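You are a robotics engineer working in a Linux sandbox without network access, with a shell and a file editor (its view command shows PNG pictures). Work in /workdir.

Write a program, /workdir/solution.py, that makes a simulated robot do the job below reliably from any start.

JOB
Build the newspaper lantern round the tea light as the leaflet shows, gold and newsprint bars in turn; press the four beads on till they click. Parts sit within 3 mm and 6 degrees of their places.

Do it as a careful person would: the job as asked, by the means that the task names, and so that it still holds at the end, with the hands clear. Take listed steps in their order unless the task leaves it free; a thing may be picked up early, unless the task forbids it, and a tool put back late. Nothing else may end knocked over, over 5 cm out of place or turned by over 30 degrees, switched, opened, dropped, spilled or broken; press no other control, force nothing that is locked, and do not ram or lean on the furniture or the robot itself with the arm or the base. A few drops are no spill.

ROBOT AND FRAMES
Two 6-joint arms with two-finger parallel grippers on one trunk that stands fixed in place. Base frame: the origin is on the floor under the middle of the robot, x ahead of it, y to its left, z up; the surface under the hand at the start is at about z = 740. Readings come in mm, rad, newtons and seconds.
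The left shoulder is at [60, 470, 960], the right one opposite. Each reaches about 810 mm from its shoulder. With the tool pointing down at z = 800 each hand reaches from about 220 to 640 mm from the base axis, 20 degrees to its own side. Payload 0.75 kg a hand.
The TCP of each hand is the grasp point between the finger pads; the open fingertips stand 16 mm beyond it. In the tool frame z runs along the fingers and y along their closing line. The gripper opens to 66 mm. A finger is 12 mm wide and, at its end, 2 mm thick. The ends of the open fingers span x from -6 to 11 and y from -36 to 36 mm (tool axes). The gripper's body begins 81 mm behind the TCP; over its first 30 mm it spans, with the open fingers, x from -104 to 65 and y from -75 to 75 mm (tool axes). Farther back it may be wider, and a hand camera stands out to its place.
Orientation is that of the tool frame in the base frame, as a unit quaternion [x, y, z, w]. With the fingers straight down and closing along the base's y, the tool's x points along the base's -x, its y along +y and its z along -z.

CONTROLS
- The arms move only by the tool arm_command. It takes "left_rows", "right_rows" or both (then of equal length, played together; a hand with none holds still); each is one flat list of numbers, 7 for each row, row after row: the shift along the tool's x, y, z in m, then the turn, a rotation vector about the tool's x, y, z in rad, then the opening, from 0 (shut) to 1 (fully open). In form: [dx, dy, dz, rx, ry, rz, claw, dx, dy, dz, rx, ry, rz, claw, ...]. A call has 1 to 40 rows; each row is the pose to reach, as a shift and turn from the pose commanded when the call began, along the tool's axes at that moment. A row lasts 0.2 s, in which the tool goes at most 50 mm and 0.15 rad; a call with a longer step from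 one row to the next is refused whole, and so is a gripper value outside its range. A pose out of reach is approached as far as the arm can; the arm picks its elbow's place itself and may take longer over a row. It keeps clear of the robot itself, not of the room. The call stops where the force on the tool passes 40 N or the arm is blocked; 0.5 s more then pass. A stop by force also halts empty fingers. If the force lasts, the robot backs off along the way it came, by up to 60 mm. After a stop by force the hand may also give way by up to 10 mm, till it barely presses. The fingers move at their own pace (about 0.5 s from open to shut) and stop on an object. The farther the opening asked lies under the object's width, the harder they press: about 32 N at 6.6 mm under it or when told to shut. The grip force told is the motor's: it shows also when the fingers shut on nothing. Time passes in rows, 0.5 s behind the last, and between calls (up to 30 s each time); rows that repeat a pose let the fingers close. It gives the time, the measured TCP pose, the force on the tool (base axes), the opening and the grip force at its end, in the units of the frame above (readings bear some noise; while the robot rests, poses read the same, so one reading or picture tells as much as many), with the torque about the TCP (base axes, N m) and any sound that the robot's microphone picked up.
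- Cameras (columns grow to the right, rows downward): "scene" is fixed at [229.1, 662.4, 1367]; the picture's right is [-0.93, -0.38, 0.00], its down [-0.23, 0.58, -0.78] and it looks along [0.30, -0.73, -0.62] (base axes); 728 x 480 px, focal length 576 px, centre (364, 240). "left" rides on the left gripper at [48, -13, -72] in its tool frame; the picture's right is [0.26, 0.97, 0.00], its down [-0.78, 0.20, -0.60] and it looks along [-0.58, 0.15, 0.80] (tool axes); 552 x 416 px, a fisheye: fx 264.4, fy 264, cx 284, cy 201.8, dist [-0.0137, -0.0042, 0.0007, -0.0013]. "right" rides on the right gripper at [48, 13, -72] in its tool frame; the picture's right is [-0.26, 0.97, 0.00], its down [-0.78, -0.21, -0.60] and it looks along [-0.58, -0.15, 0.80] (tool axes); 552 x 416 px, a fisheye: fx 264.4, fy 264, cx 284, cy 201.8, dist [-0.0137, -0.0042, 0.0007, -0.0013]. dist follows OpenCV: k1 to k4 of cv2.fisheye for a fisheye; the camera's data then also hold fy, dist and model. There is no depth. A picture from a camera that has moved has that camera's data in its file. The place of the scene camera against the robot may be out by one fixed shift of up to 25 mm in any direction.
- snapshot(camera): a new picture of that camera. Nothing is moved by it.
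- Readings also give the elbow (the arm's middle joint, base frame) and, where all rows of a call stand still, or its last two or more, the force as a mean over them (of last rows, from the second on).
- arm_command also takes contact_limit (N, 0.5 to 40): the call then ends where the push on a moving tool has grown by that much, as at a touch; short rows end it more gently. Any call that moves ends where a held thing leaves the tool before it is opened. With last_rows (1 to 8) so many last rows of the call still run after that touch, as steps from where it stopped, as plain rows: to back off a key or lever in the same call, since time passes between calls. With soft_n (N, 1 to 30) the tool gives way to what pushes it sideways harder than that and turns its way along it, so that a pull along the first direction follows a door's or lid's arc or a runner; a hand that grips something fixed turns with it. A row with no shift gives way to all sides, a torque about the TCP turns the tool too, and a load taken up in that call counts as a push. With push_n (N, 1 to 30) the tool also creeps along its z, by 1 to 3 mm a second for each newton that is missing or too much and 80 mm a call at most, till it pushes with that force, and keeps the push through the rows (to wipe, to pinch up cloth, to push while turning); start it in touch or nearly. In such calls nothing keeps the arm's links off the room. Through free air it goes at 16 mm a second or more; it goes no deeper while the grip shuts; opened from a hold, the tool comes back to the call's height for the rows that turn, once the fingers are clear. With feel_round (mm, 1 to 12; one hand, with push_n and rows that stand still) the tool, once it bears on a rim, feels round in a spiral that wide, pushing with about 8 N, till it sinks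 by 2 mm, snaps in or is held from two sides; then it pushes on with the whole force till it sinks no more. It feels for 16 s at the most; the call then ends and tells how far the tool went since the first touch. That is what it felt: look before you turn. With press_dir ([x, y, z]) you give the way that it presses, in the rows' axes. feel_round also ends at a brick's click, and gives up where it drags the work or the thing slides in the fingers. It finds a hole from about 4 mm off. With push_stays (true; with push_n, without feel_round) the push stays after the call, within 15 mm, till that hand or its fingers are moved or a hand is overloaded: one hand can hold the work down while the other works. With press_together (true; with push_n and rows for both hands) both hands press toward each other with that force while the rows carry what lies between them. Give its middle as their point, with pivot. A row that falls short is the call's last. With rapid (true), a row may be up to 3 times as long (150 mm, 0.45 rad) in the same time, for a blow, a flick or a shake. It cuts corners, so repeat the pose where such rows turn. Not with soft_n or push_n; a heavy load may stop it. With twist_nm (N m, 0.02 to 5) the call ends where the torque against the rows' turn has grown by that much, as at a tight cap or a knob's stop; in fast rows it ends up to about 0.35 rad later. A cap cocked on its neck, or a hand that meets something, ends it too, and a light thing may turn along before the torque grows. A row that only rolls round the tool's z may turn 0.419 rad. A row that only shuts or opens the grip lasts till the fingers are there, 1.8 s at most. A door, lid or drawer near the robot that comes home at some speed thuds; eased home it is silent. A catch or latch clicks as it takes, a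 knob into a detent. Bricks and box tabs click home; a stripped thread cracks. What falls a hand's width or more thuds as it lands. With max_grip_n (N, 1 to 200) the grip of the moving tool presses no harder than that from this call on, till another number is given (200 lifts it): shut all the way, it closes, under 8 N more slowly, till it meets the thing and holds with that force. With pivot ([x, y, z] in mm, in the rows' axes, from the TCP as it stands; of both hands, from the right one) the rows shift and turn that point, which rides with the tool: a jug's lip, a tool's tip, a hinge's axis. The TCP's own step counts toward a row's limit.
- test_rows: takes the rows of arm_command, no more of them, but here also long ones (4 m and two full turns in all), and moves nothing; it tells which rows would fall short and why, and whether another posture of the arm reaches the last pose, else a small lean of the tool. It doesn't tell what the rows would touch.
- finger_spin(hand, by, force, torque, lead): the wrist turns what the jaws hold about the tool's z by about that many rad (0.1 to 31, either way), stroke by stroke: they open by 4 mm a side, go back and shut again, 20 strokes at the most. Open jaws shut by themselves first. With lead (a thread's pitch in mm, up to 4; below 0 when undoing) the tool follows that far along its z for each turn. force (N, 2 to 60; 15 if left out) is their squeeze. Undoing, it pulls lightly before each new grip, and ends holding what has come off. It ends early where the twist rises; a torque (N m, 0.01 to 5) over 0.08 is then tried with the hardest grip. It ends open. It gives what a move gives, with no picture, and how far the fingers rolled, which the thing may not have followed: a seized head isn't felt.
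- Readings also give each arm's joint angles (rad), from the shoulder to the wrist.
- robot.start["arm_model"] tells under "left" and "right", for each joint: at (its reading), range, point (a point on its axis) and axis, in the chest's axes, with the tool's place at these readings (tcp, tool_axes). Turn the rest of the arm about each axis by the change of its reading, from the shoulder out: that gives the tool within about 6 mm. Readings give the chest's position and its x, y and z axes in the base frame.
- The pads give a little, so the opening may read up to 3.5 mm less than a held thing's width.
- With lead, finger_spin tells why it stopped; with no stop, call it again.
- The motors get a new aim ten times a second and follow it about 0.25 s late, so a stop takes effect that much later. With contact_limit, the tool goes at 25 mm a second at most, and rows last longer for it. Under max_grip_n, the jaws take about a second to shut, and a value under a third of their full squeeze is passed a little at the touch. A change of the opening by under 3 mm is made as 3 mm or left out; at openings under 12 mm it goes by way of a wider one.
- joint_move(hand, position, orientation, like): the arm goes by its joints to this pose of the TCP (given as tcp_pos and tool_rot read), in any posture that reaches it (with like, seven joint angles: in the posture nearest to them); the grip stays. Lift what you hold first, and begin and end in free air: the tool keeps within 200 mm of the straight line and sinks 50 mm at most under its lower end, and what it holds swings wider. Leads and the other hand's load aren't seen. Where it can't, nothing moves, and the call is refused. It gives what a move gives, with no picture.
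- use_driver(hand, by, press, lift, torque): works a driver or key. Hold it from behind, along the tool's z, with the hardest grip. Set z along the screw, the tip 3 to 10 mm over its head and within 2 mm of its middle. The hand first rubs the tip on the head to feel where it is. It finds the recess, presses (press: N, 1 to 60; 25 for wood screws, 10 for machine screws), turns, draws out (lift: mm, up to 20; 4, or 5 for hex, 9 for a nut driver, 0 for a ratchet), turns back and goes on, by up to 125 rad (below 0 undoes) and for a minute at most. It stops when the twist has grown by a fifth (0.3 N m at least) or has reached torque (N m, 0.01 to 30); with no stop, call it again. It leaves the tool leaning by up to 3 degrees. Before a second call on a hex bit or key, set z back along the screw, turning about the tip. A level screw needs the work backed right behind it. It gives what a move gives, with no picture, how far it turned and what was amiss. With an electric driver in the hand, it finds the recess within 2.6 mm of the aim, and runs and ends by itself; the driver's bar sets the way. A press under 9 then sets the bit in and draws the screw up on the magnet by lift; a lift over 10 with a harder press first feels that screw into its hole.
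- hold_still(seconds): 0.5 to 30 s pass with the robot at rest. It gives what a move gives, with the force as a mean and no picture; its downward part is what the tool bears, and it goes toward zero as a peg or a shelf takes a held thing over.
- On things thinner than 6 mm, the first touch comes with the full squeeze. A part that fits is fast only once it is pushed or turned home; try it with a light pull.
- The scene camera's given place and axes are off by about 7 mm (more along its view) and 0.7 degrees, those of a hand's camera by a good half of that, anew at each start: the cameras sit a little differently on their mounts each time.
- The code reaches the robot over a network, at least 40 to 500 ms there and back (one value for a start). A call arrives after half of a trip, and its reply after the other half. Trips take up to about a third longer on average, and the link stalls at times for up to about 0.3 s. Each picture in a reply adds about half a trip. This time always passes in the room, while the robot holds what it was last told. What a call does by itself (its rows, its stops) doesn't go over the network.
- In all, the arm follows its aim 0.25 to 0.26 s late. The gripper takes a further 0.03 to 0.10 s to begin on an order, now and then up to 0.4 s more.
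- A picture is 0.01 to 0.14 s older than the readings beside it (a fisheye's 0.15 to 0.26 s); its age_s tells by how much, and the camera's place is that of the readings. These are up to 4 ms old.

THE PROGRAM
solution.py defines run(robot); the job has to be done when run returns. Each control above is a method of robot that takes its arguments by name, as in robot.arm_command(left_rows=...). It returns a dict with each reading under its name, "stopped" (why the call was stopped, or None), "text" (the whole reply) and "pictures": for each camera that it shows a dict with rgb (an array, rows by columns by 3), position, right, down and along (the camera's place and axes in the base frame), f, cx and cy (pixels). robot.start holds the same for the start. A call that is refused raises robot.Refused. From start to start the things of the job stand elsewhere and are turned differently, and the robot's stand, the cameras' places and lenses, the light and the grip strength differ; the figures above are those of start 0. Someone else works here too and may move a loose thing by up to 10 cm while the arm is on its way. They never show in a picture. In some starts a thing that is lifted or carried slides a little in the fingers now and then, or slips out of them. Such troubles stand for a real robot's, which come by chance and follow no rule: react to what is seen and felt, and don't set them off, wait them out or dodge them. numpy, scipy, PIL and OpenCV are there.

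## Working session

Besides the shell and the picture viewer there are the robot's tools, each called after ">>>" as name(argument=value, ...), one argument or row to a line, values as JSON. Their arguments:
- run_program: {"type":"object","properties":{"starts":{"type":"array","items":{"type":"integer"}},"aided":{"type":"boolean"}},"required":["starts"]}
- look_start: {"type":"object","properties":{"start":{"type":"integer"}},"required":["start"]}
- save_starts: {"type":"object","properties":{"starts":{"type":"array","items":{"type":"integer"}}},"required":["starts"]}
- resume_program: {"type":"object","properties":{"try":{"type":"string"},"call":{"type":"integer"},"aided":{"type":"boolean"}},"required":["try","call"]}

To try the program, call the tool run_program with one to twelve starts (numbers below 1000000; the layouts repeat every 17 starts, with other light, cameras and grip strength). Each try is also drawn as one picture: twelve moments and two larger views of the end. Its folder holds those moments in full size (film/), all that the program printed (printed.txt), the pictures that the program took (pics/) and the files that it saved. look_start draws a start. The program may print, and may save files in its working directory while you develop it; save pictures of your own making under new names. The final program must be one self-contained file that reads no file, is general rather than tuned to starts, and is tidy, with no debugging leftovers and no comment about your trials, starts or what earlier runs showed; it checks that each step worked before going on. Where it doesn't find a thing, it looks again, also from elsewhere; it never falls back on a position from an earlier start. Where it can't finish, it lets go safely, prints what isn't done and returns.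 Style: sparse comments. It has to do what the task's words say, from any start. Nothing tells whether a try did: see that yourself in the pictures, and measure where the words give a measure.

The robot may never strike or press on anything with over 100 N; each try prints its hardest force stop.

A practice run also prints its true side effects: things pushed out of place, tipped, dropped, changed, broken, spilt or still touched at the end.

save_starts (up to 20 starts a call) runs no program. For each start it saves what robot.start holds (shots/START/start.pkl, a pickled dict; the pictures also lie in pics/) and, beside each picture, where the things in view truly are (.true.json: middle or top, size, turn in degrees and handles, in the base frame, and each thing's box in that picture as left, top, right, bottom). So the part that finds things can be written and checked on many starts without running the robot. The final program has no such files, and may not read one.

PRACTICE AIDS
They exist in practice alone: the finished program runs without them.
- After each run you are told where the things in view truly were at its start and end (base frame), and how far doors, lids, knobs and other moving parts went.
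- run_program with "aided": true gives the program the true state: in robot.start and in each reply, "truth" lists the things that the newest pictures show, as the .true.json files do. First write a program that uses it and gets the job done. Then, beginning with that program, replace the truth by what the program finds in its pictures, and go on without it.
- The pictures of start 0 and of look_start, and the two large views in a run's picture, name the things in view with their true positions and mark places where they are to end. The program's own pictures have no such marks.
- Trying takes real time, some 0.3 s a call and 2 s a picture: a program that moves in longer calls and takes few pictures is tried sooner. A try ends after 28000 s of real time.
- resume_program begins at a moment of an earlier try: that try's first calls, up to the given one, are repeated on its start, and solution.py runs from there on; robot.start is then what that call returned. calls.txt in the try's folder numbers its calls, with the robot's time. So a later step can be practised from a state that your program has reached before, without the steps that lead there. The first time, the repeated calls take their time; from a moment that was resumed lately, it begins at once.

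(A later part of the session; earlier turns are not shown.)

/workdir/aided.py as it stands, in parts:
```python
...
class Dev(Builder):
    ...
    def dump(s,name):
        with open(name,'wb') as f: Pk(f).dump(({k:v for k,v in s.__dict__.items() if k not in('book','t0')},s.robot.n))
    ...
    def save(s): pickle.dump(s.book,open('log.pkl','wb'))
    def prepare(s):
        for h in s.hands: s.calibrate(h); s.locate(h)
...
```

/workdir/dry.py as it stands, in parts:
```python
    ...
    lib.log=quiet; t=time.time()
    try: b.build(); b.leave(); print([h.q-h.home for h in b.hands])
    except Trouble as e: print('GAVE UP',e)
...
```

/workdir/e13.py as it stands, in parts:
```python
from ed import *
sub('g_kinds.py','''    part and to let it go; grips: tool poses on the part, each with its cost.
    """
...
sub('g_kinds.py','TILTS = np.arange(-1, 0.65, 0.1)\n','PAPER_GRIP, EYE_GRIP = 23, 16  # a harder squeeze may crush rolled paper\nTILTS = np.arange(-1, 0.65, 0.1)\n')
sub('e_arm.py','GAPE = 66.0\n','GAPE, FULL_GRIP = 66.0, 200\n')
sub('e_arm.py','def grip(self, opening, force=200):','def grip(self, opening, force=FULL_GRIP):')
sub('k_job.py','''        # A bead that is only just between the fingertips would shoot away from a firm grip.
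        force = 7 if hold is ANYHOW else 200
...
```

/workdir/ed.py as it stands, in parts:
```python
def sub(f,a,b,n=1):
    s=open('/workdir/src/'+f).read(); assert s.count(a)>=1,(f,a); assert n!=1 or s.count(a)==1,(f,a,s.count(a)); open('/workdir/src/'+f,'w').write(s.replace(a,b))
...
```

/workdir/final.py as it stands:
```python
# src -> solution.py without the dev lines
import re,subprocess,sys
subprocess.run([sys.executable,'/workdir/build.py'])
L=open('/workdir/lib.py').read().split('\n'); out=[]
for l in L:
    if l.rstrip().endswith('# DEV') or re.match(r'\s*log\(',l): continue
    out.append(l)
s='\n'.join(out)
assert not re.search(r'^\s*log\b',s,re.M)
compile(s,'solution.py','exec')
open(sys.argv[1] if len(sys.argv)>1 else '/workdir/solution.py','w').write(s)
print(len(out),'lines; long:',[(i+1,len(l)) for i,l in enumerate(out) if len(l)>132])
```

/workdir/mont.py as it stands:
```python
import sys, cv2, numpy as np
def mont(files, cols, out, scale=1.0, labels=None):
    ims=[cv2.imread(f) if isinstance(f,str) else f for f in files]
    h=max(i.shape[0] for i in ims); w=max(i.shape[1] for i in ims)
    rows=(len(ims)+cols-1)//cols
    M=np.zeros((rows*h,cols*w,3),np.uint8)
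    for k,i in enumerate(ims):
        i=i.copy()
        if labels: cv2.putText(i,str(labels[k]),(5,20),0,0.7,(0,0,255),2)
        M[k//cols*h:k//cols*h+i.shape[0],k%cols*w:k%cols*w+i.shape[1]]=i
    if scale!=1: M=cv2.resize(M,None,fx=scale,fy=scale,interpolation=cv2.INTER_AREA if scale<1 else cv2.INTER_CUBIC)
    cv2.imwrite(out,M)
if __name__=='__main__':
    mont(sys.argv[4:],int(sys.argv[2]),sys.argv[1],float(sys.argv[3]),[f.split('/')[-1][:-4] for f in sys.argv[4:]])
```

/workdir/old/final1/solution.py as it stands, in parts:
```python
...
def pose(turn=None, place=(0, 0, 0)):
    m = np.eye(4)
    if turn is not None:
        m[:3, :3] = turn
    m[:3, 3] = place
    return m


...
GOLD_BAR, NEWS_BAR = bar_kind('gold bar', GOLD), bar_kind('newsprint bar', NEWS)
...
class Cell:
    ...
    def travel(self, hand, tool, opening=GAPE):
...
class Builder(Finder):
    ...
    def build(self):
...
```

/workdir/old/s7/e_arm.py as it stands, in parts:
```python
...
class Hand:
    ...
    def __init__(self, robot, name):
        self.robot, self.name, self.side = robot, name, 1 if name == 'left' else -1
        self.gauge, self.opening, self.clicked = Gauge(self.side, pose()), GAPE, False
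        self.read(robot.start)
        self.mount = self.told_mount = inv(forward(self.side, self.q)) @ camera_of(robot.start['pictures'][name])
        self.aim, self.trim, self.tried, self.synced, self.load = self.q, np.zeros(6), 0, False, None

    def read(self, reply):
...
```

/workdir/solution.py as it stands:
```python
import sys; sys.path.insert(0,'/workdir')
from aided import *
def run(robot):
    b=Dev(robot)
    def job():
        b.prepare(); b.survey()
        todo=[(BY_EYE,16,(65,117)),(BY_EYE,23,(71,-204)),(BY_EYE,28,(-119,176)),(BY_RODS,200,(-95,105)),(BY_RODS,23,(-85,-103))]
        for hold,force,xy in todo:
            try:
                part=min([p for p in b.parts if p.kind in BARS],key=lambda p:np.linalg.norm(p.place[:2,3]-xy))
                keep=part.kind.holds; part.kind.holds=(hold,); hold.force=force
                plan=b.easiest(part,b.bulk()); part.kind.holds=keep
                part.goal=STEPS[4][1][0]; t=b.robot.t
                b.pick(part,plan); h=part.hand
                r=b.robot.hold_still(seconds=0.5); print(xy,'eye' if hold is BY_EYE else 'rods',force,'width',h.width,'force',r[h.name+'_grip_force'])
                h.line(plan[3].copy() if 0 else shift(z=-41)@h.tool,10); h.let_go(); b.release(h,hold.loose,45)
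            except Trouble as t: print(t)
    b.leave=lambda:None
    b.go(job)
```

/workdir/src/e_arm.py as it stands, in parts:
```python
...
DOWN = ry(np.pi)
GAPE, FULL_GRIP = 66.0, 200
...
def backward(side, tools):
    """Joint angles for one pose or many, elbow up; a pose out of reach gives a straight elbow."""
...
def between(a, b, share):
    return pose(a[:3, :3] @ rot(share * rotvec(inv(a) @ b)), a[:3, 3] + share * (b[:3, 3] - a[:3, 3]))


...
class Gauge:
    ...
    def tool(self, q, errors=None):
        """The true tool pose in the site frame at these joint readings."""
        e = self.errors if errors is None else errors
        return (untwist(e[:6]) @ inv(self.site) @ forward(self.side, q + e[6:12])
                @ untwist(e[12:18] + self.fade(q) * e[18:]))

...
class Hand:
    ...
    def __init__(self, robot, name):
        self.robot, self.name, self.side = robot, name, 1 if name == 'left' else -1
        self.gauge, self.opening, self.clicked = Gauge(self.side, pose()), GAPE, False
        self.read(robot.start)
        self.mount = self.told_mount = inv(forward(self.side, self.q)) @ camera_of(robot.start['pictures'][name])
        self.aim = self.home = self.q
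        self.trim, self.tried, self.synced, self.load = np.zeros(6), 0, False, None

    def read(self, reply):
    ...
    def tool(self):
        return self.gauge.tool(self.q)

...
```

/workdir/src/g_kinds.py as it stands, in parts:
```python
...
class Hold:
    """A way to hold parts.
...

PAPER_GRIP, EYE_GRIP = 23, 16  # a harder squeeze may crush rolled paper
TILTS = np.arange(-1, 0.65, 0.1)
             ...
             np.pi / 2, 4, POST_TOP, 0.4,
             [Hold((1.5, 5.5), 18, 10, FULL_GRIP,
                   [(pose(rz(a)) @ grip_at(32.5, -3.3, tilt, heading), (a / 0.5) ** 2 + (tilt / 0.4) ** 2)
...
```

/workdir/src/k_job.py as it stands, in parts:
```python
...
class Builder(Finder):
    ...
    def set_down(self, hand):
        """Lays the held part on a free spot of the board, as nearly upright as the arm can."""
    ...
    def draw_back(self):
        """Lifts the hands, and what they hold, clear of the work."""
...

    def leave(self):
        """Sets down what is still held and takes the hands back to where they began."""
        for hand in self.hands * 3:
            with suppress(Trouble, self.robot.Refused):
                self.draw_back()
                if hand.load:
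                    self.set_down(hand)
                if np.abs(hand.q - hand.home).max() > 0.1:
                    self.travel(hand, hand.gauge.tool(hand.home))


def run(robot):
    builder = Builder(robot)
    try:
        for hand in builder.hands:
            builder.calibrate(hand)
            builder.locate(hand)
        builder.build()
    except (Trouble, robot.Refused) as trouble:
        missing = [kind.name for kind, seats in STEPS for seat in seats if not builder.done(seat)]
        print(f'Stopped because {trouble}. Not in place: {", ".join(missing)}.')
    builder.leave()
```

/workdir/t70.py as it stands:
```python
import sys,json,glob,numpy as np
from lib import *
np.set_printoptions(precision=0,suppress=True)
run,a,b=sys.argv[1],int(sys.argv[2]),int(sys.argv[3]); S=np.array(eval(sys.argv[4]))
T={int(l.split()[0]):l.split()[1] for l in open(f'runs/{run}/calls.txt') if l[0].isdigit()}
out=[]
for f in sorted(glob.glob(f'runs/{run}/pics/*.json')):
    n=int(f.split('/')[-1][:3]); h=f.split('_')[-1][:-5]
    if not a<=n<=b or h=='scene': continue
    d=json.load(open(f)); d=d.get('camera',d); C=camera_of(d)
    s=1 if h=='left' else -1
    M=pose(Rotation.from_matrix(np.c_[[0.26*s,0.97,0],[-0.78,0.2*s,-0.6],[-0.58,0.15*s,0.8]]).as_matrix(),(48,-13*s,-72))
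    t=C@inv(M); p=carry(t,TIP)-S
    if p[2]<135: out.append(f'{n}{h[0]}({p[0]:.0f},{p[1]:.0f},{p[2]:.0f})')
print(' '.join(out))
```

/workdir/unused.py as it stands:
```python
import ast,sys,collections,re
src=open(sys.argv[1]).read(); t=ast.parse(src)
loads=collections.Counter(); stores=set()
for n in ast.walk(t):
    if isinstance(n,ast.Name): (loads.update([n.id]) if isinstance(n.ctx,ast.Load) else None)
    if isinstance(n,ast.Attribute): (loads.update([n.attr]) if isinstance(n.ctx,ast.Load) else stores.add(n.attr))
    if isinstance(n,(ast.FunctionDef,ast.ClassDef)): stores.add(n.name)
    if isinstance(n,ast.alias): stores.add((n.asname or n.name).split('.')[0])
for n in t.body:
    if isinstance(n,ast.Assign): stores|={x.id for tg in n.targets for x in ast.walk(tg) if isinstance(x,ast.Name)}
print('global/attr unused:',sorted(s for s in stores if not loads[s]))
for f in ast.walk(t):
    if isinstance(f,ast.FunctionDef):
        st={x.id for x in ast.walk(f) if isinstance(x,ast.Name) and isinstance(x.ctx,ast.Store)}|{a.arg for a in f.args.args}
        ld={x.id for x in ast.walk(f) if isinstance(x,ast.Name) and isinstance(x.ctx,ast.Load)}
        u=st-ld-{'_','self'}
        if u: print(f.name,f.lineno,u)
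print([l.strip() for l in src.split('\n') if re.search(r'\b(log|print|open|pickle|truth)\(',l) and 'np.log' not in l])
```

```bash
cd /workdir; cat > e14.py <<'E'
from ed import *
sub('g_kinds.py','PAPER_GRIP, EYE_GRIP = 23, 16','PAPER_GRIP, EYE_GRIP = 28, 18')
sub('g_kinds.py','Hold((1.5, 5.5), 18, 10, FULL_GRIP,','Hold((1.5, 5.5), 18, 10, PAPER_GRIP,')
sub('e_arm.py','''        self.aim = self.home = self.q
        self.trim, self.tried, self.synced, self.load = np.zeros(6), 0, False, None
''','''        self.aim, self.trim, self.tried, self.synced, self.load = self.q, np.zeros(6), 0, False, None
''')
between('k_job.py','    def leave(self):','\n\ndef run(','''    def leave(self):
        """Sets down what is still held and takes the hands up and away."""
        for hand in self.hands * 3:
            rest = backward(hand.side, pose(DOWN, (330, hand.side * 180, 1040)))
            with suppress(Trouble, self.robot.Refused):
                self.draw_back()
                if hand.load:
                    self.set_down(hand)
                if np.abs(hand.q - rest).max() > 0.1:
                    self.travel(hand, hand.gauge.tool(rest))
''')
E
python e14.py; python final.py; python unused.py solution.py; sed -i 's/; print(\[h.q-h.home for h in b.hands\])/; print([h.tool[:3,3] for h in b.hands])/' dry.py; OMP_NUM_THREADS=1 timeout 400 python dry.py 15 2>&1 | cut -c1-170; mkdir -p old/final2; cp src/*.py solution.py old/final2/; md5sum solution.py
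```

```text
1989 lines; long: []
global/attr unused: ['__init__', 'run']
outline 182 {'step'}
['# Looks of each stuff against the blue board: log(R/G), log(B/G), log(G).', 'print(f\'Stopped because {trouble}. Not in place: {", ".join(missing)}.\')']
#### layout 15 14 [(0, 0), (0, 0), (0, 0), (0, 0)] 11s
[array([-178.,  190.,  288.]), array([-178., -170.,  288.])]
28s
92f8845ef7a3096b57730ef97cf225e3  solution.py
```

>>> run_program(
  starts=[204,205,206,207],
)

```text
start 204: the program ran to its end; ended at 1600 s after 654 calls; force stops 0; side effects: none; picture: runs/042_start204/film.png
truly, at the start (base frame, mm): battery tea light middle [367.0, 43.0, 770.0], turned -70.0 degrees; gold bar middle [474.0, 137.0, 759.0], turned 159.0 degrees; gold bar middle [420.0, -28.0, 759.0], turned 85.0 degrees; newsprint bar middle [573.0, 123.0, 759.0], turned 114.0 degrees; newsprint bar middle [413.0, -165.0, 759.0], turned 0.0 degrees; gold bar middle [413.0, 195.0, 759.0], turned 0.0 degrees; gold bar middle [413.0, -115.0, 759.0], turned 0.0 degrees; newsprint bar middle [416.0, 274.0, 757.0], turned 139.0 degrees; newsprint bar middle [413.0, -265.0, 759.0], turned 0.0 degrees; bangle crown middle [541.0, 243.0, 756.0], turned -94.0 degrees; top bead middle [564.0, -287.0, 760.0], turned 38.0 degrees; top bead middle [351.0, -33.0, 760.0], turned 141.0 degrees; top bead middle [621.0, -203.0, 760.0], turned -69.0 degrees; top bead middle [616.0, -151.0, 760.0], turned -47.0 degrees; lantern foot middle [508.0, -10.0, 797.0], turned -90.0 degrees; blue work board middle [488.0, -10.0, 751.0], turned -90.0 degrees
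truly, at the end (base frame, mm): battery tea light middle [509.0, -10.0, 788.0], turned -9.0 degrees; gold bar middle [467.0, -11.0, 777.0], turned 91.0 degrees; gold bar middle [550.0, -9.0, 805.0], turned 91.0 degrees; newsprint bar middle [508.0, 32.0, 791.0], turned -179.0 degrees; newsprint bar middle [509.0, -52.0, 819.0], turned -179.0 degrees; gold bar middle [466.0, -11.0, 805.0], turned 91.0 degrees; gold bar middle [550.0, -9.0, 777.0], turned 91.0 degrees; newsprint bar middle [508.0, 31.0, 819.0], turned 1.0 degrees; newsprint bar middle [509.0, -52.0, 791.0], turned -179.0 degrees; bangle crown middle [509.0, -11.0, 830.0], turned -89.0 degrees; top bead middle [550.0, 32.0, 843.0], turned -152.0 degrees; top bead middle [466.0, 32.0, 843.0], turned -1.0 degrees; top bead middle [551.0, -52.0, 843.0], turned 59.0 degrees; lantern foot middle [508.0, -10.0, 797.0], turned -89.0 degrees; blue work board middle [488.0, -10.0, 751.0], turned -90.0 degrees

start 205: the program ran to its end; ended at 1813 s after 715 calls; force stops 0; side effects: none; picture: runs/042_start205/film.png
truly, at the start (base frame, mm): battery tea light middle [556.0, -286.0, 770.0], turned 99.0 degrees; gold bar middle [363.0, 45.0, 759.0], turned 0.0 degrees; gold bar middle [363.0, -265.0, 759.0], turned 0.0 degrees; newsprint bar middle [305.0, -56.0, 759.0], turned 87.0 degrees; newsprint bar middle [551.0, -186.0, 759.0], turned -108.0 degrees; gold bar middle [363.0, 145.0, 759.0], turned 0.0 degrees; gold bar middle [348.0, -182.0, 759.0], turned 46.0 degrees; newsprint bar middle [404.0, 208.0, 759.0], turned 8.0 degrees; newsprint bar middle [346.0, -312.0, 759.0], turned -178.0 degrees; bangle crown middle [525.0, 126.0, 756.0], turned 3.0 degrees;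 top bead middle [418.0, 82.0, 760.0], turned -53.0 degrees; top bead middle [509.0, -324.0, 760.0], turned 16.0 degrees; top bead middle [566.0, -376.0, 748.0], turned -6.0 degrees; top bead middle [587.0, -83.0, 748.0], turned -126.0 degrees; lantern foot middle [458.0, -60.0, 797.0], turned -90.0 degrees; blue work board middle [438.0, -60.0, 751.0], turned -90.0 degrees
truly, at the end (base frame, mm): battery tea light middle [459.0, -59.0, 788.0], turned 129.0 degrees; gold bar middle [500.0, -59.0, 777.0], turned 90.0 degrees; gold bar middle [500.0, -60.0, 805.0], turned -90.0 degrees; newsprint bar middle [458.0, -101.0, 819.0], turned 0.0 degrees; newsprint bar middle [458.0, -101.0, 791.0], turned -180.0 degrees; gold bar middle [416.0, -59.0, 805.0], turned 90.0 degrees; gold bar middle [417.0, -59.0, 777.0], turned 90.0 degrees; newsprint bar middle [458.0, -17.0, 819.0], turned 180.0 degrees; newsprint bar middle [458.0, -17.0, 791.0], turned 0.0 degrees; bangle crown middle [458.0, -59.0, 830.0], turned 0.0 degrees; top bead middle [500.0, -101.0, 843.0], turned -23.0 degrees; top bead middle [416.0, -101.0, 843.0], turned 41.0 degrees; top bead middle [500.0, -17.0, 843.0], turned 161.0 degrees; top bead middle [416.0, -17.0, 843.0], turned -65.0 degrees; lantern foot middle [458.0, -59.0, 797.0], turned -90.0 degrees; blue work board middle [438.0, -60.0, 751.0], turned -90.0 degrees

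start 206: the program ran to its end; ended at 1375 s after 639 calls; force stops 0; side effects: none; picture: runs/042_start206/film.png
truly, at the start (base frame, mm): battery tea light middle [516.0, -111.0, 770.0], turned 99.0 degrees; gold bar middle [395.0, -21.0, 759.0], turned 84.0 degrees; gold bar middle [453.0, -222.0, 759.0], turned -20.0 degrees; newsprint bar middle [413.0, 145.0, 759.0], turned 0.0 degrees; newsprint bar middle [413.0, -165.0, 759.0], turned 0.0 degrees; gold bar middle [536.0, 283.0, 755.0], turned 141.0 degrees; gold bar middle [413.0, -115.0, 759.0], turned 0.0 degrees; newsprint bar middle [374.0, 235.0, 759.0], turned -59.0 degrees; newsprint bar middle [435.0, -288.0, 759.0], turned 167.0 degrees; bangle crown middle [569.0, 131.0, 756.0], turned 167.0 degrees; top bead middle [610.0, -308.0, 748.0], turned -139.0 degrees; top bead middle [596.0, -134.0, 760.0], turned 33.0 degrees; top bead middle [619.0, -211.0, 760.0], turned -10.0 degrees; top bead middle [585.0, -222.0, 760.0], turned 170.0 degrees; lantern foot middle [508.0, -10.0, 797.0], turned -90.0 degrees; blue work board middle [488.0, -10.0, 751.0], turned -90.0 degrees
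truly, at the end (base frame, mm): battery tea light middle [509.0, -9.0, 788.0], turned 26.0 degrees; gold bar middle [467.0, -10.0, 805.0], turned 91.0 degrees; gold bar middle [550.0, -9.0, 805.0], turned -89.0 degrees; newsprint bar middle [508.0, 33.0, 791.0], turned -179.0 degrees; newsprint bar middle [509.0, -51.0, 819.0], turned -179.0 degrees; gold bar middle [467.0, -10.0, 777.0], turned -89.0 degrees; gold bar middle [551.0, -9.0, 777.0], turned 91.0 degrees; newsprint bar middle [507.0, 33.0, 819.0], turned -179.0 degrees; newsprint bar middle [509.0, -51.0, 791.0], turned 1.0 degrees; bangle crown middle [509.0, -9.0, 830.0], turned -179.0 degrees; top bead middle [550.0, 33.0, 843.0], turned -24.0 degrees; top bead middle [550.0, -51.0, 843.0], turned 42.0 degrees; top bead middle [466.0, 32.0, 843.0], turned 59.0 degrees; top bead middle [466.0, -52.0, 843.0], turned -163.0 degrees; lantern foot middle [508.0, -10.0, 797.0], turned -89.0 degrees; blue work board middle [488.0, -10.0, 751.0], turned -90.0 degrees

start 207: the program ran to its end; ended at 1587 s after 635 calls; force stops 0; side effects: none; picture: runs/042_start207/film.png
truly, at the start (base frame, mm): battery tea light middle [557.0, -333.0, 770.0], turned -34.0 degrees; gold bar middle [363.0, 45.0, 759.0], turned 0.0 degrees; gold bar middle [359.0, -344.0, 757.0], turned 49.0 degrees; newsprint bar middle [334.0, 134.0, 759.0], turned 144.0 degrees; newsprint bar middle [519.0, -193.0, 759.0], turned -91.0 degrees; gold bar middle [328.0, -97.0, 758.0], turned 179.0 degrees; gold bar middle [363.0, -165.0, 759.0], turned 0.0 degrees; newsprint bar middle [363.0, 195.0, 759.0], turned 0.0 degrees; newsprint bar middle [468.0, -316.0, 758.0], turned -92.0 degrees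; bangle crown middle [523.0, 100.0, 756.0], turned 97.0 degrees; top bead middle [369.0, -42.0, 760.0], turned -63.0 degrees; top bead middle [526.0, -282.0, 760.0], turned 21.0 degrees; top bead middle [546.0, -90.0, 760.0], turned 136.0 degrees; top bead middle [591.0, -119.0, 748.0], turned 173.0 degrees; lantern foot middle [458.0, -60.0, 797.0], turned -90.0 degrees; blue work board middle [438.0, -60.0, 751.0], turned -90.0 degrees
truly, at the end (base frame, mm): battery tea light middle [458.0, -60.0, 788.0], turned -4.0 degrees; gold bar middle [500.0, -61.0, 805.0], turned 90.0 degrees; gold bar middle [500.0, -60.0, 777.0], turned -90.0 degrees; newsprint bar middle [458.0, -18.0, 819.0], turned 0.0 degrees; newsprint bar middle [457.0, -101.0, 791.0], turned 180.0 degrees; gold bar middle [416.0, -60.0, 805.0], turned -90.0 degrees; gold bar middle [416.0, -60.0, 777.0], turned 90.0 degrees; newsprint bar middle [458.0, -18.0, 791.0], turned 180.0 degrees; newsprint bar middle [457.0, -101.0, 819.0], turned 180.0 degrees; bangle crown middle [458.0, -60.0, 830.0], turned 89.0 degrees; top bead middle [416.0, -18.0, 843.0], turned -33.0 degrees; top bead middle [499.0, -102.0, 843.0], turned 59.0 degrees; top bead middle [415.0, -102.0, 843.0], turned -145.0 degrees; top bead middle [500.0, -18.0, 843.0], turned -172.0 degrees; lantern foot middle [458.0, -60.0, 797.0], turned -90.0 degrees; blue work board middle [438.0, -60.0, 751.0], turned -90.0 degrees
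```

```bash
cd /workdir; wc -c runs/042_*/printed.txt; cat runs/042_start204/printed.txt; python t70.py 042_start204 330 700 "(508,-10,752)"
```

```text
0 runs/042_start204/printed.txt
0 runs/042_start205/printed.txt
0 runs/042_start206/printed.txt
0 runs/042_start207/printed.txt
0 total
332l(-11,44,95) 333r(21,-87,130) 335l(-10,43,95) 336r(21,-87,130) 338l(-11,41,83) 339r(20,-87,129) 343l(-11,42,108) 344r(20,-87,129) 348l(3,264,84) 350l(59,286,80) 352l(7,258,52) 357l(7,258,6) 363l(-31,-0,112) 368l(-30,-0,102) 371l(-29,-1,89) 376l(-28,1,113) 377r(32,-45,134) 379r(73,-312,51) 382r(17,-251,52) 384r(69,-309,43) 387r(11,-247,47) 389r(57,-274,48) 392r(57,-273,6) 395r(58,-273,51) 401l(-105,87,118) 404l(-66,37,110) 405r(-40,-32,108) 407l(-65,37,109) 408r(-42,-33,94) 410l(-65,37,108) 411r(-42,-34,87) 414l(-65,36,108) 415r(-43,-33,112) 420r(-44,-34,125) 425r(-41,-31,103) 431r(-41,-31,105) 433r(-41,-32,105) 438r(-43,-34,130) 442r(-43,-35,127) 449r(-42,-33,104) 455r(-42,-33,103) 457r(-44,-33,103) 462r(-45,-34,127) 465r(-43,-32,125) 473r(-39,-31,106) 475r(-41,-32,106) 477r(-41,-32,104) 483r(110,-177,52) 485r(50,-129,40) 487r(116,-200,64) 490r(50,-127,40) 492r(71,-181,53) 494r(112,-230,45) 496r(96,-241,39) 498r(76,-168,51) 500r(112,-184,49) 503r(111,-183,7) 506r(113,-181,51) 515r(-45,52,107) 520r(-44,51,95) 523r(-43,53,94) 526r(-46,53,88) 530r(-44,52,118) 534l(-45,44,126) 541l(-43,39,105) 547l(-44,41,104) 551l(-43,40,105) 557r(106,-132,48) 561r(105,-131,7) 565r(106,-130,52) 574r(45,-34,109) 579r(45,-35,98) 583r(45,-34,98) 586r(45,-34,99) 590r(44,-34,94) 593r(44,-35,90) 597r(38,-37,116) 600r(31,-39,123) 605r(39,-33,107) 611r(-146,-57,44) 614l(-131,22,46) 617r(-198,-74,19) 619l(-113,21,77) 622l(-154,-23,51) 625l(-153,-22,7) 628l(-151,-24,53) 631r(-107,-77,127) 634l(42,44,107) 639l(41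,42,100) 643l(41,44,91) 647l(40,43,113) 651l(34,50,124) 657l(41,44,105) 661l(41,43,107) 665l(34,51,127) 669r(-44,-36,124) 676r(-42,-34,105) 680r(-44,-33,104) 686r(-44,-34,102) 691r(-44,-35,133) 694r(-43,-34,125)
```

View /workdir/runs/042_start204/film.png

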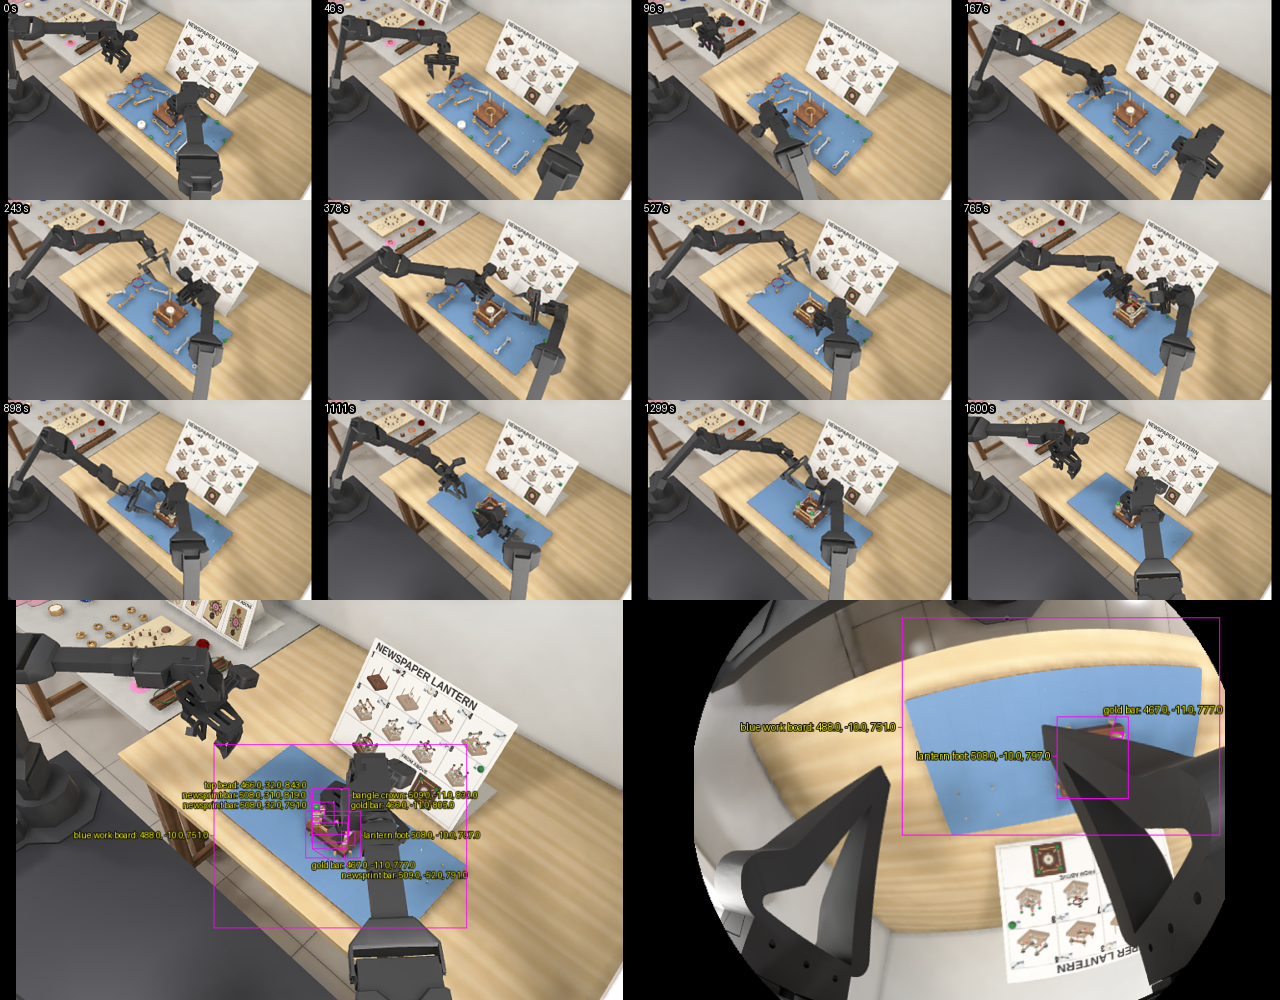

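```bash
cd /workdir; P=runs/042_start204/pics; ls $P/*.png | tail -14 | xargs -n1 basename | tr '\n' ' '; tail -32 runs/042_start204/calls.txt | tr '\n' ';'; python mont.py v/a.png 3 0.85 $P/425_right.png $P/433_right.png $P/438_right.png $P/442_right.png $P/457_right.png $P/462_right.png $P/686_right.png $P/691_right.png $P/694_right.png
```

```text
657_left.png 661_left.png 665_left.png 666_right.png 669_right.png 676_right.png 680_right.png 686_right.png 690_left.png 691_right.png 694_right.png 701_right.png 706_right.png 709_right.png 623 1535.7 s arm_command;624 1536.6 s snapshot;625 1538.5 s arm_command;626 1541.2 s arm_command;627 1542.6 s arm_command;628 1543.5 s snapshot;629 1544.7 s snapshot;630 1546.6 s arm_command;631 1548.6 s arm_command;632 1549.6 s snapshot;633 1551.3 s arm_command;634 1553.7 s arm_command;635 1556.0 s arm_command;636 1558.5 s arm_command;637 1560.9 s arm_command;638 1563.2 s arm_command;639 1564.1 s snapshot;640 1566.8 s arm_command;641 1569.2 s arm_command;642 1571.6 s arm_command;643 1574.0 s arm_command;644 1574.9 s snapshot;645 1577.6 s arm_command;646 1580.0 s arm_command;647 1580.8 s snapshot;648 1582.9 s arm_command;649 1585.9 s arm_command;650 1587.4 s arm_command;651 1589.8 s arm_command;652 1592.8 s arm_command;653 1595.8 s arm_command;654 1600.0 s arm_command;
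```

View /workdir/v/a.png

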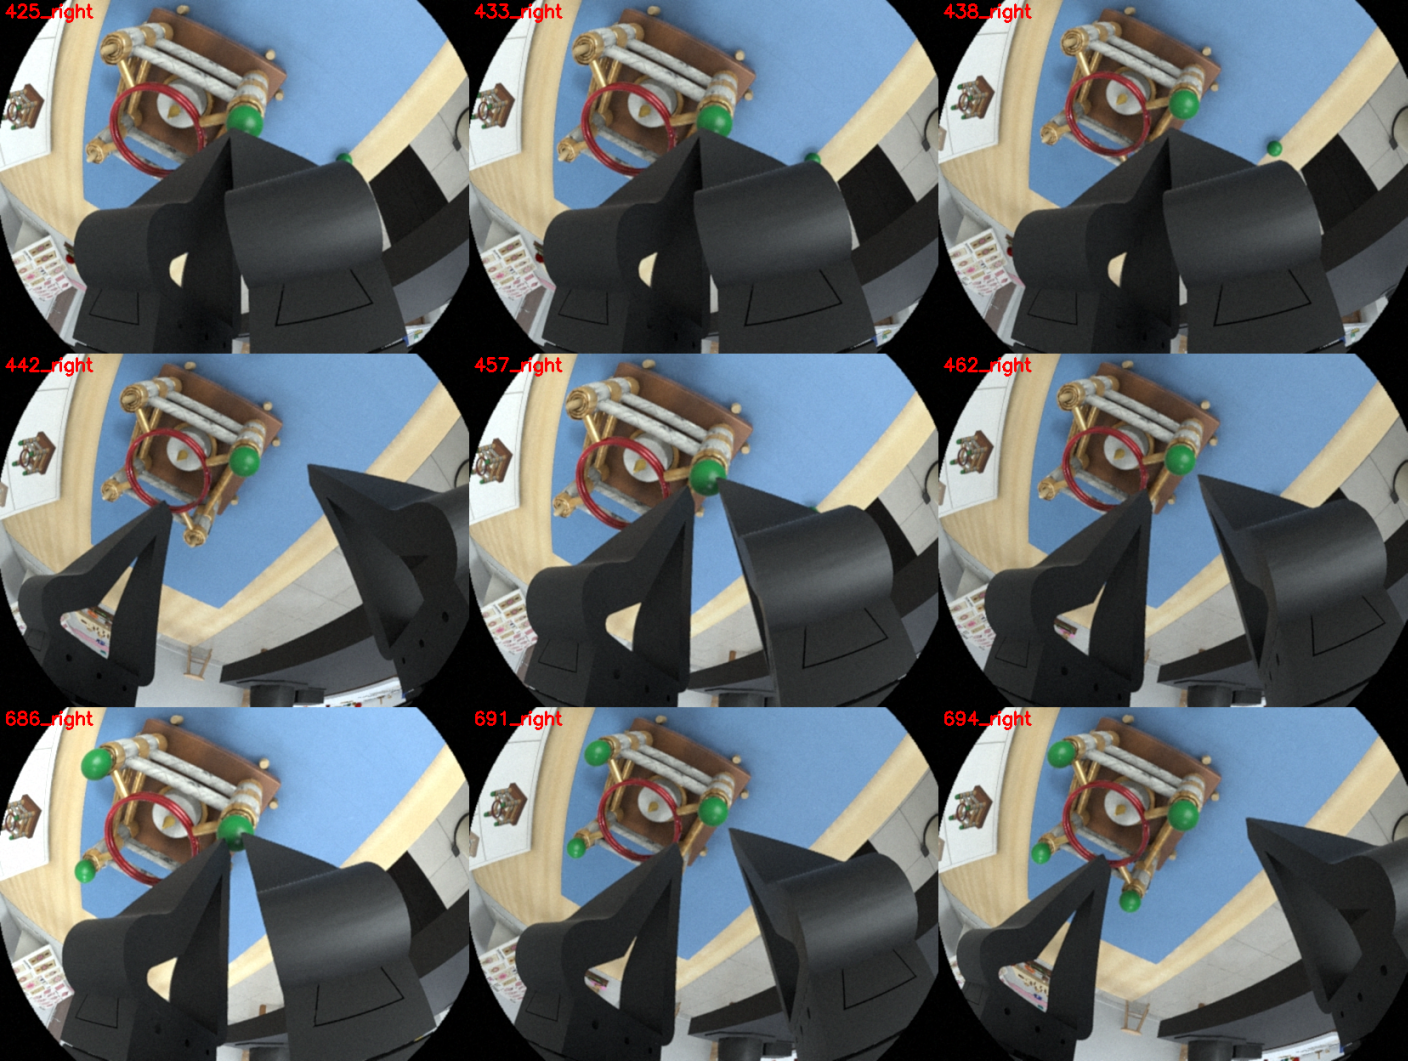

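```bash
cd /workdir; md5sum solution.py
```

```text
92f8845ef7a3096b57730ef97cf225e3  solution.py
```

>>> run_program(
  starts=[208,209,210,211],
)

```text
start 208: the program ran to its end; ended at 771 s after 432 calls; force stops 0; side effects: none; picture: runs/043_start208/film.png
truly, at the start (base frame, mm): battery tea light middle [499.0, -173.0, 770.0], turned -10.0 degrees; gold bar middle [611.0, -37.0, 759.0], turned 81.0 degrees; gold bar middle [413.0, -215.0, 759.0], turned 0.0 degrees; newsprint bar middle [385.0, 95.0, 759.0], turned 159.0 degrees; newsprint bar middle [394.0, -4.0, 759.0], turned -92.0 degrees; gold bar middle [413.0, 195.0, 759.0], turned 0.0 degrees; gold bar middle [390.0, -166.0, 759.0], turned 178.0 degrees; newsprint bar middle [395.0, 273.0, 757.0], turned 13.0 degrees; newsprint bar middle [518.0, -287.0, 758.0], turned -72.0 degrees; bangle crown middle [558.0, 165.0, 756.0], turned -82.0 degrees; top bead middle [623.0, -284.0, 760.0], turned -38.0 degrees; top bead middle [571.0, -148.0, 760.0], turned 36.0 degrees; top bead middle [351.0, -48.0, 760.0], turned 136.0 degrees; top bead middle [626.0, -125.0, 760.0], turned 145.0 degrees; lantern foot middle [508.0, -10.0, 797.0], turned -90.0 degrees; blue work board middle [488.0, -10.0, 751.0], turned -90.0 degrees
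truly, at the end (base frame, mm): battery tea light middle [508.0, -10.0, 788.0], turned -46.0 degrees; gold bar middle [389.0, -135.0, 759.0], turned 90.0 degrees; gold bar middle [464.0, -211.0, 759.0], turned 60.0 degrees; newsprint bar middle [385.0, 95.0, 759.0], turned 159.0 degrees; newsprint bar middle [394.0, -4.0, 759.0], turned -92.0 degrees; gold bar middle [467.0, -10.0, 777.0], turned 90.0 degrees; gold bar middle [415.0, -209.0, 759.0], turned -120.0 degrees; newsprint bar middle [395.0, 273.0, 757.0], turned 14.0 degrees; newsprint bar middle [518.0, -287.0, 758.0], turned -72.0 degrees; bangle crown middle [558.0, 165.0, 756.0], turned -82.0 degrees; top bead middle [623.0, -284.0, 760.0], turned -38.0 degrees; top bead middle [571.0, -148.0, 760.0], turned 36.0 degrees; top bead middle [351.0, -48.0, 760.0], turned 136.0 degrees; top bead middle [626.0, -125.0, 760.0], turned 145.0 degrees; lantern foot middle [508.0, -10.0, 797.0], turned -90.0 degrees; blue work board middle [488.0, -10.0, 751.0], turned -90.0 degrees
Stopped because a gold bar was set down. Not in place: gold bar, newsprint bar, newsprint bar, gold bar, gold bar, newsprint bar, newsprint bar, crown, bead, bead, bead, bead.

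start 209: the program ran to its end; ended at 1471 s after 599 calls; force stops 0; side effects: none; picture: runs/043_start209/film.png
truly, at the start (base frame, mm): battery tea light middle [490.0, -186.0, 770.0], turned -169.0 degrees; gold bar middle [324.0, 36.0, 759.0], turned -147.0 degrees; gold bar middle [363.0, -265.0, 759.0], turned 0.0 degrees; newsprint bar middle [363.0, 95.0, 759.0], turned 0.0 degrees; newsprint bar middle [363.0, -215.0, 759.0], turned 0.0 degrees; gold bar middle [363.0, 145.0, 759.0], turned 0.0 degrees; gold bar middle [363.0, -165.0, 759.0], turned 0.0 degrees; newsprint bar middle [335.0, 228.0, 757.0], turned -105.0 degrees; newsprint bar middle [377.0, -339.0, 759.0], turned 14.0 degrees; bangle crown middle [529.0, 172.0, 756.0], turned -166.0 degrees; top bead middle [434.0, 26.0, 760.0], turned 130.0 degrees; top bead middle [329.0, -130.0, 760.0], turned 117.0 degrees; top bead middle [569.0, -169.0, 760.0], turned 119.0 degrees; top bead middle [549.0, -39.0, 760.0], turned -116.0 degrees; lantern foot middle [458.0, -60.0, 797.0], turned -90.0 degrees; blue work board middle [438.0, -60.0, 751.0], turned -90.0 degrees
truly, at the end (base frame, mm): battery tea light middle [458.0, -61.0, 788.0], turned -139.0 degrees; gold bar middle [500.0, -61.0, 805.0], turned -90.0 degrees; gold bar middle [499.0, -61.0, 777.0], turned -90.0 degrees; newsprint bar middle [458.0, -19.0, 791.0], turned -180.0 degrees; newsprint bar middle [458.0, -102.0, 791.0], turned 0.0 degrees; gold bar middle [415.0, -60.0, 805.0], turned 90.0 degrees; gold bar middle [416.0, -60.0, 777.0], turned 90.0 degrees; newsprint bar middle [457.0, -18.0, 819.0], turned 0.0 degrees; newsprint bar middle [457.0, -103.0, 819.0], turned 0.0 degrees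; bangle crown middle [458.0, -61.0, 830.0], turned 90.0 degrees; top bead middle [416.0, -18.0, 843.0], turned 161.0 degrees; top bead middle [416.0, -102.0, 843.0], turned 113.0 degrees; top bead middle [500.0, -18.0, 843.0], turned 104.0 degrees; top bead middle [500.0, -102.0, 843.0], turned 87.0 degrees; lantern foot middle [458.0, -60.0, 797.0], turned -90.0 degrees; blue work board middle [438.0, -60.0, 751.0], turned -90.0 degrees

start 210: the program ran to its end; ended at 1600 s after 637 calls; force stops 0; side effects: none; picture: runs/043_start210/film.png
truly, at the start (base frame, mm): battery tea light middle [485.0, -176.0, 770.0], turned -15.0 degrees; gold bar middle [359.0, 132.0, 759.0], turned -178.0 degrees; gold bar middle [314.0, -257.0, 759.0], turned -91.0 degrees; newsprint bar middle [363.0, 95.0, 759.0], turned 0.0 degrees; newsprint bar middle [554.0, -57.0, 759.0], turned -76.0 degrees; gold bar middle [599.0, 99.0, 750.0], turned -90.0 degrees; gold bar middle [331.0, -84.0, 759.0], turned -153.0 degrees; newsprint bar middle [511.0, 227.0, 757.0], turned 62.0 degrees; newsprint bar middle [457.0, -347.0, 756.0], turned -164.0 degrees; bangle crown middle [485.0, 90.0, 756.0], turned 7.0 degrees; top bead middle [332.0, -355.0, 748.0], turned -136.0 degrees; top bead middle [441.0, -248.0, 760.0], turned -58.0 degrees; top bead middle [322.0, -174.0, 760.0], turned 110.0 degrees; top bead middle [571.0, -282.0, 760.0], turned 75.0 degrees; lantern foot middle [458.0, -60.0, 797.0], turned -90.0 degrees; blue work board middle [438.0, -60.0, 751.0], turned -90.0 degrees
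truly, at the end (base frame, mm): battery tea light middle [459.0, -59.0, 788.0], turned 1.0 degrees; gold bar middle [417.0, -59.0, 805.0], turned -90.0 degrees; gold bar middle [500.0, -60.0, 777.0], turned 90.0 degrees; newsprint bar middle [459.0, -18.0, 791.0], turned -180.0 degrees; newsprint bar middle [459.0, -101.0, 819.0], turned -180.0 degrees; gold bar middle [501.0, -59.0, 805.0], turned 91.0 degrees; gold bar middle [417.0, -59.0, 777.0], turned -90.0 degrees; newsprint bar middle [458.0, -18.0, 819.0], turned -180.0 degrees; newsprint bar middle [459.0, -101.0, 791.0], turned 0.0 degrees; bangle crown middle [459.0, -59.0, 830.0], turned 0.0 degrees; top bead middle [500.0, -17.0, 843.0], turned -3.0 degrees; top bead middle [501.0, -101.0, 843.0], turned -70.0 degrees; top bead middle [417.0, -102.0, 843.0], turned 112.0 degrees; top bead middle [416.0, -18.0, 843.0], turned 168.0 degrees; lantern foot middle [458.0, -59.0, 797.0], turned -90.0 degrees; blue work board middle [438.0, -60.0, 751.0], turned -90.0 degrees

start 211: the program ran to its end; ended at 1194 s after 522 calls; force stops 0; side effects: none; picture: runs/043_start211/film.png
truly, at the start (base frame, mm): battery tea light middle [560.0, -136.0, 770.0], turned 85.0 degrees; gold bar middle [338.0, 5.0, 759.0], turned 63.0 degrees; gold bar middle [363.0, -265.0, 759.0], turned 0.0 degrees; newsprint bar middle [363.0, 95.0, 759.0], turned 0.0 degrees; newsprint bar middle [363.0, -215.0, 759.0], turned 0.0 degrees; gold bar middle [402.0, 170.0, 759.0], turned -74.0 degrees; gold bar middle [353.0, -169.0, 759.0], turned 175.0 degrees; newsprint bar middle [316.0, 228.0, 756.0], turned 69.0 degrees; newsprint bar middle [333.0, -355.0, 754.0], turned -150.0 degrees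; bangle crown middle [524.0, 137.0, 756.0], turned -29.0 degrees; top bead middle [583.0, -377.0, 749.0], turned 81.0 degrees; top bead middle [506.0, -158.0, 760.0], turned 107.0 degrees; top bead middle [309.0, -114.0, 760.0], turned 92.0 degrees; top bead middle [444.0, -301.0, 760.0], turned -9.0 degrees; lantern foot middle [458.0, -60.0, 797.0], turned -90.0 degrees; blue work board middle [438.0, -60.0, 751.0], turned -90.0 degrees
truly, at the end (base frame, mm): battery tea light middle [458.0, -61.0, 788.0], turned 71.0 degrees; gold bar middle [500.0, -61.0, 805.0], turned 90.0 degrees; gold bar middle [500.0, -60.0, 777.0], turned -90.0 degrees; newsprint bar middle [458.0, -19.0, 791.0], turned -180.0 degrees; newsprint bar middle [458.0, -102.0, 791.0], turned 0.0 degrees; gold bar middle [416.0, -60.0, 805.0], turned 90.0 degrees; gold bar middle [416.0, -61.0, 777.0], turned -90.0 degrees; newsprint bar middle [458.0, -19.0, 819.0], turned -180.0 degrees; newsprint bar middle [458.0, -102.0, 819.0], turned 0.0 degrees; bangle crown middle [458.0, -60.0, 830.0], turned 0.0 degrees; top bead middle [500.0, -18.0, 843.0], turned 43.0 degrees; top bead middle [416.0, -19.0, 843.0], turned 87.0 degrees; top bead middle [416.0, -103.0, 843.0], turned 33.0 degrees; top bead middle [500.0, -102.0, 843.0], turned -116.0 degrees; lantern foot middle [458.0, -60.0, 797.0], turned -90.0 degrees; blue work board middle [438.0, -60.0, 751.0], turned -90.0 degrees
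```

```bash
cd /workdir; python t70.py 043_start208 0 700 "(508,-10,752)" | cut -c1-1500; cat > x_far.py <<'E'
import sys; sys.path.insert(0,'/workdir')
from aided import *
class X(Dev):
    k=0
    def set_down(s,hand):
        s.dump(f'sd{s.robot.n}.pkl'); s.k+=1
        if s.k>3 or time.time()-s.t0>420: raise KeyError
        super().set_down(hand)
    def advance(s,kind,seats):
        if kind is NEWS_BAR: raise KeyError
        super().advance(kind,seats)
def run(robot):
    b=X(robot); b.leave=lambda:None
    try: b.prepare(); b.build()
    except KeyError: b.save()
E
cp x_far.py solution.py
```

```text
10l(-95,114,127) 13l(44,116,123) 15l(61,270,131) 21r(-85,-119,115) 24r(42,-117,106) 27r(59,-272,114) 29r(-82,-240,126) 32r(-11,-165,47) 34r(53,-258,118) 37r(-82,-238,127) 40r(44,-117,107) 42r(-104,-111,120) 45r(9,-107,47) 48r(9,-106,5) 56l(28,88,88) 57r(2,1,38) 61l(29,88,88) 62r(4,-2,31) 65l(29,88,88) 66r(3,1,25) 69l(29,88,88) 70r(5,-3,116) 74l(-94,207,47) 78l(-95,206,6) 88l(-41,1,107) 94l(-41,1,97) 98l(-40,1,84) 103l(-38,3,112) 107r(67,-62,51) 111l(89,36,96) 115r(96,-65,39) 117r(95,-65,-1) 120r(94,-65,-1) 127r(-99,-94,47) 133r(-100,-83,126) 136r(-70,-242,127) 138r(-93,-210,46) 141r(-93,-210,3) 146r(-42,-205,38) 153r(-77,-251,126) 155r(53,-258,113) 158r(-104,-183,78) 160r(-123,-140,76) 163r(-115,-161,49) 166r(-117,-162,2) 170r(-91,-205,44) 177r(-78,-251,126) 179r(-85,-118,115) 181r(-41,-204,49) 185r(-42,-206,3) 189r(-43,-207,39) 195r(-77,-252,127) 198r(53,-258,114) 201r(-65,-103,50) 203r(-65,-105,2) 208r(-116,-129,42) 214r(-100,-83,122) 216r(-84,-197,126) 219r(-92,-208,46) 223r(-92,-209,2) 227r(-91,-208,39) 234r(-78,-252,127) 236r(-85,-119,115) 238r(-39,-206,49) 241r(-41,-207,2) 245r(-41,-206,39) 252r(-77,-250,127) 254r(53,-257,114) 256r(-113,-132,50) 262r(-115,-133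,3) 266r(-115,-132,38) 272r(-99,-83,127) 275r(-84,-196,125) 277r(-90,-208,45) 281r(-92,-208,3) 285r(-91,-206,38) 292r(-78,-251,127) 294r(-84,-118,115) 296r(-41,-206,48) 300r(-42,-207,1) 304r(-41,-206,38) 311r(-77,-251,128) 313r(52,-257,114) 315r(-110,-131,49) 321r(-114,-133,1) 325r(-114,-133,38) 331r(-99,-83,126) 3
```

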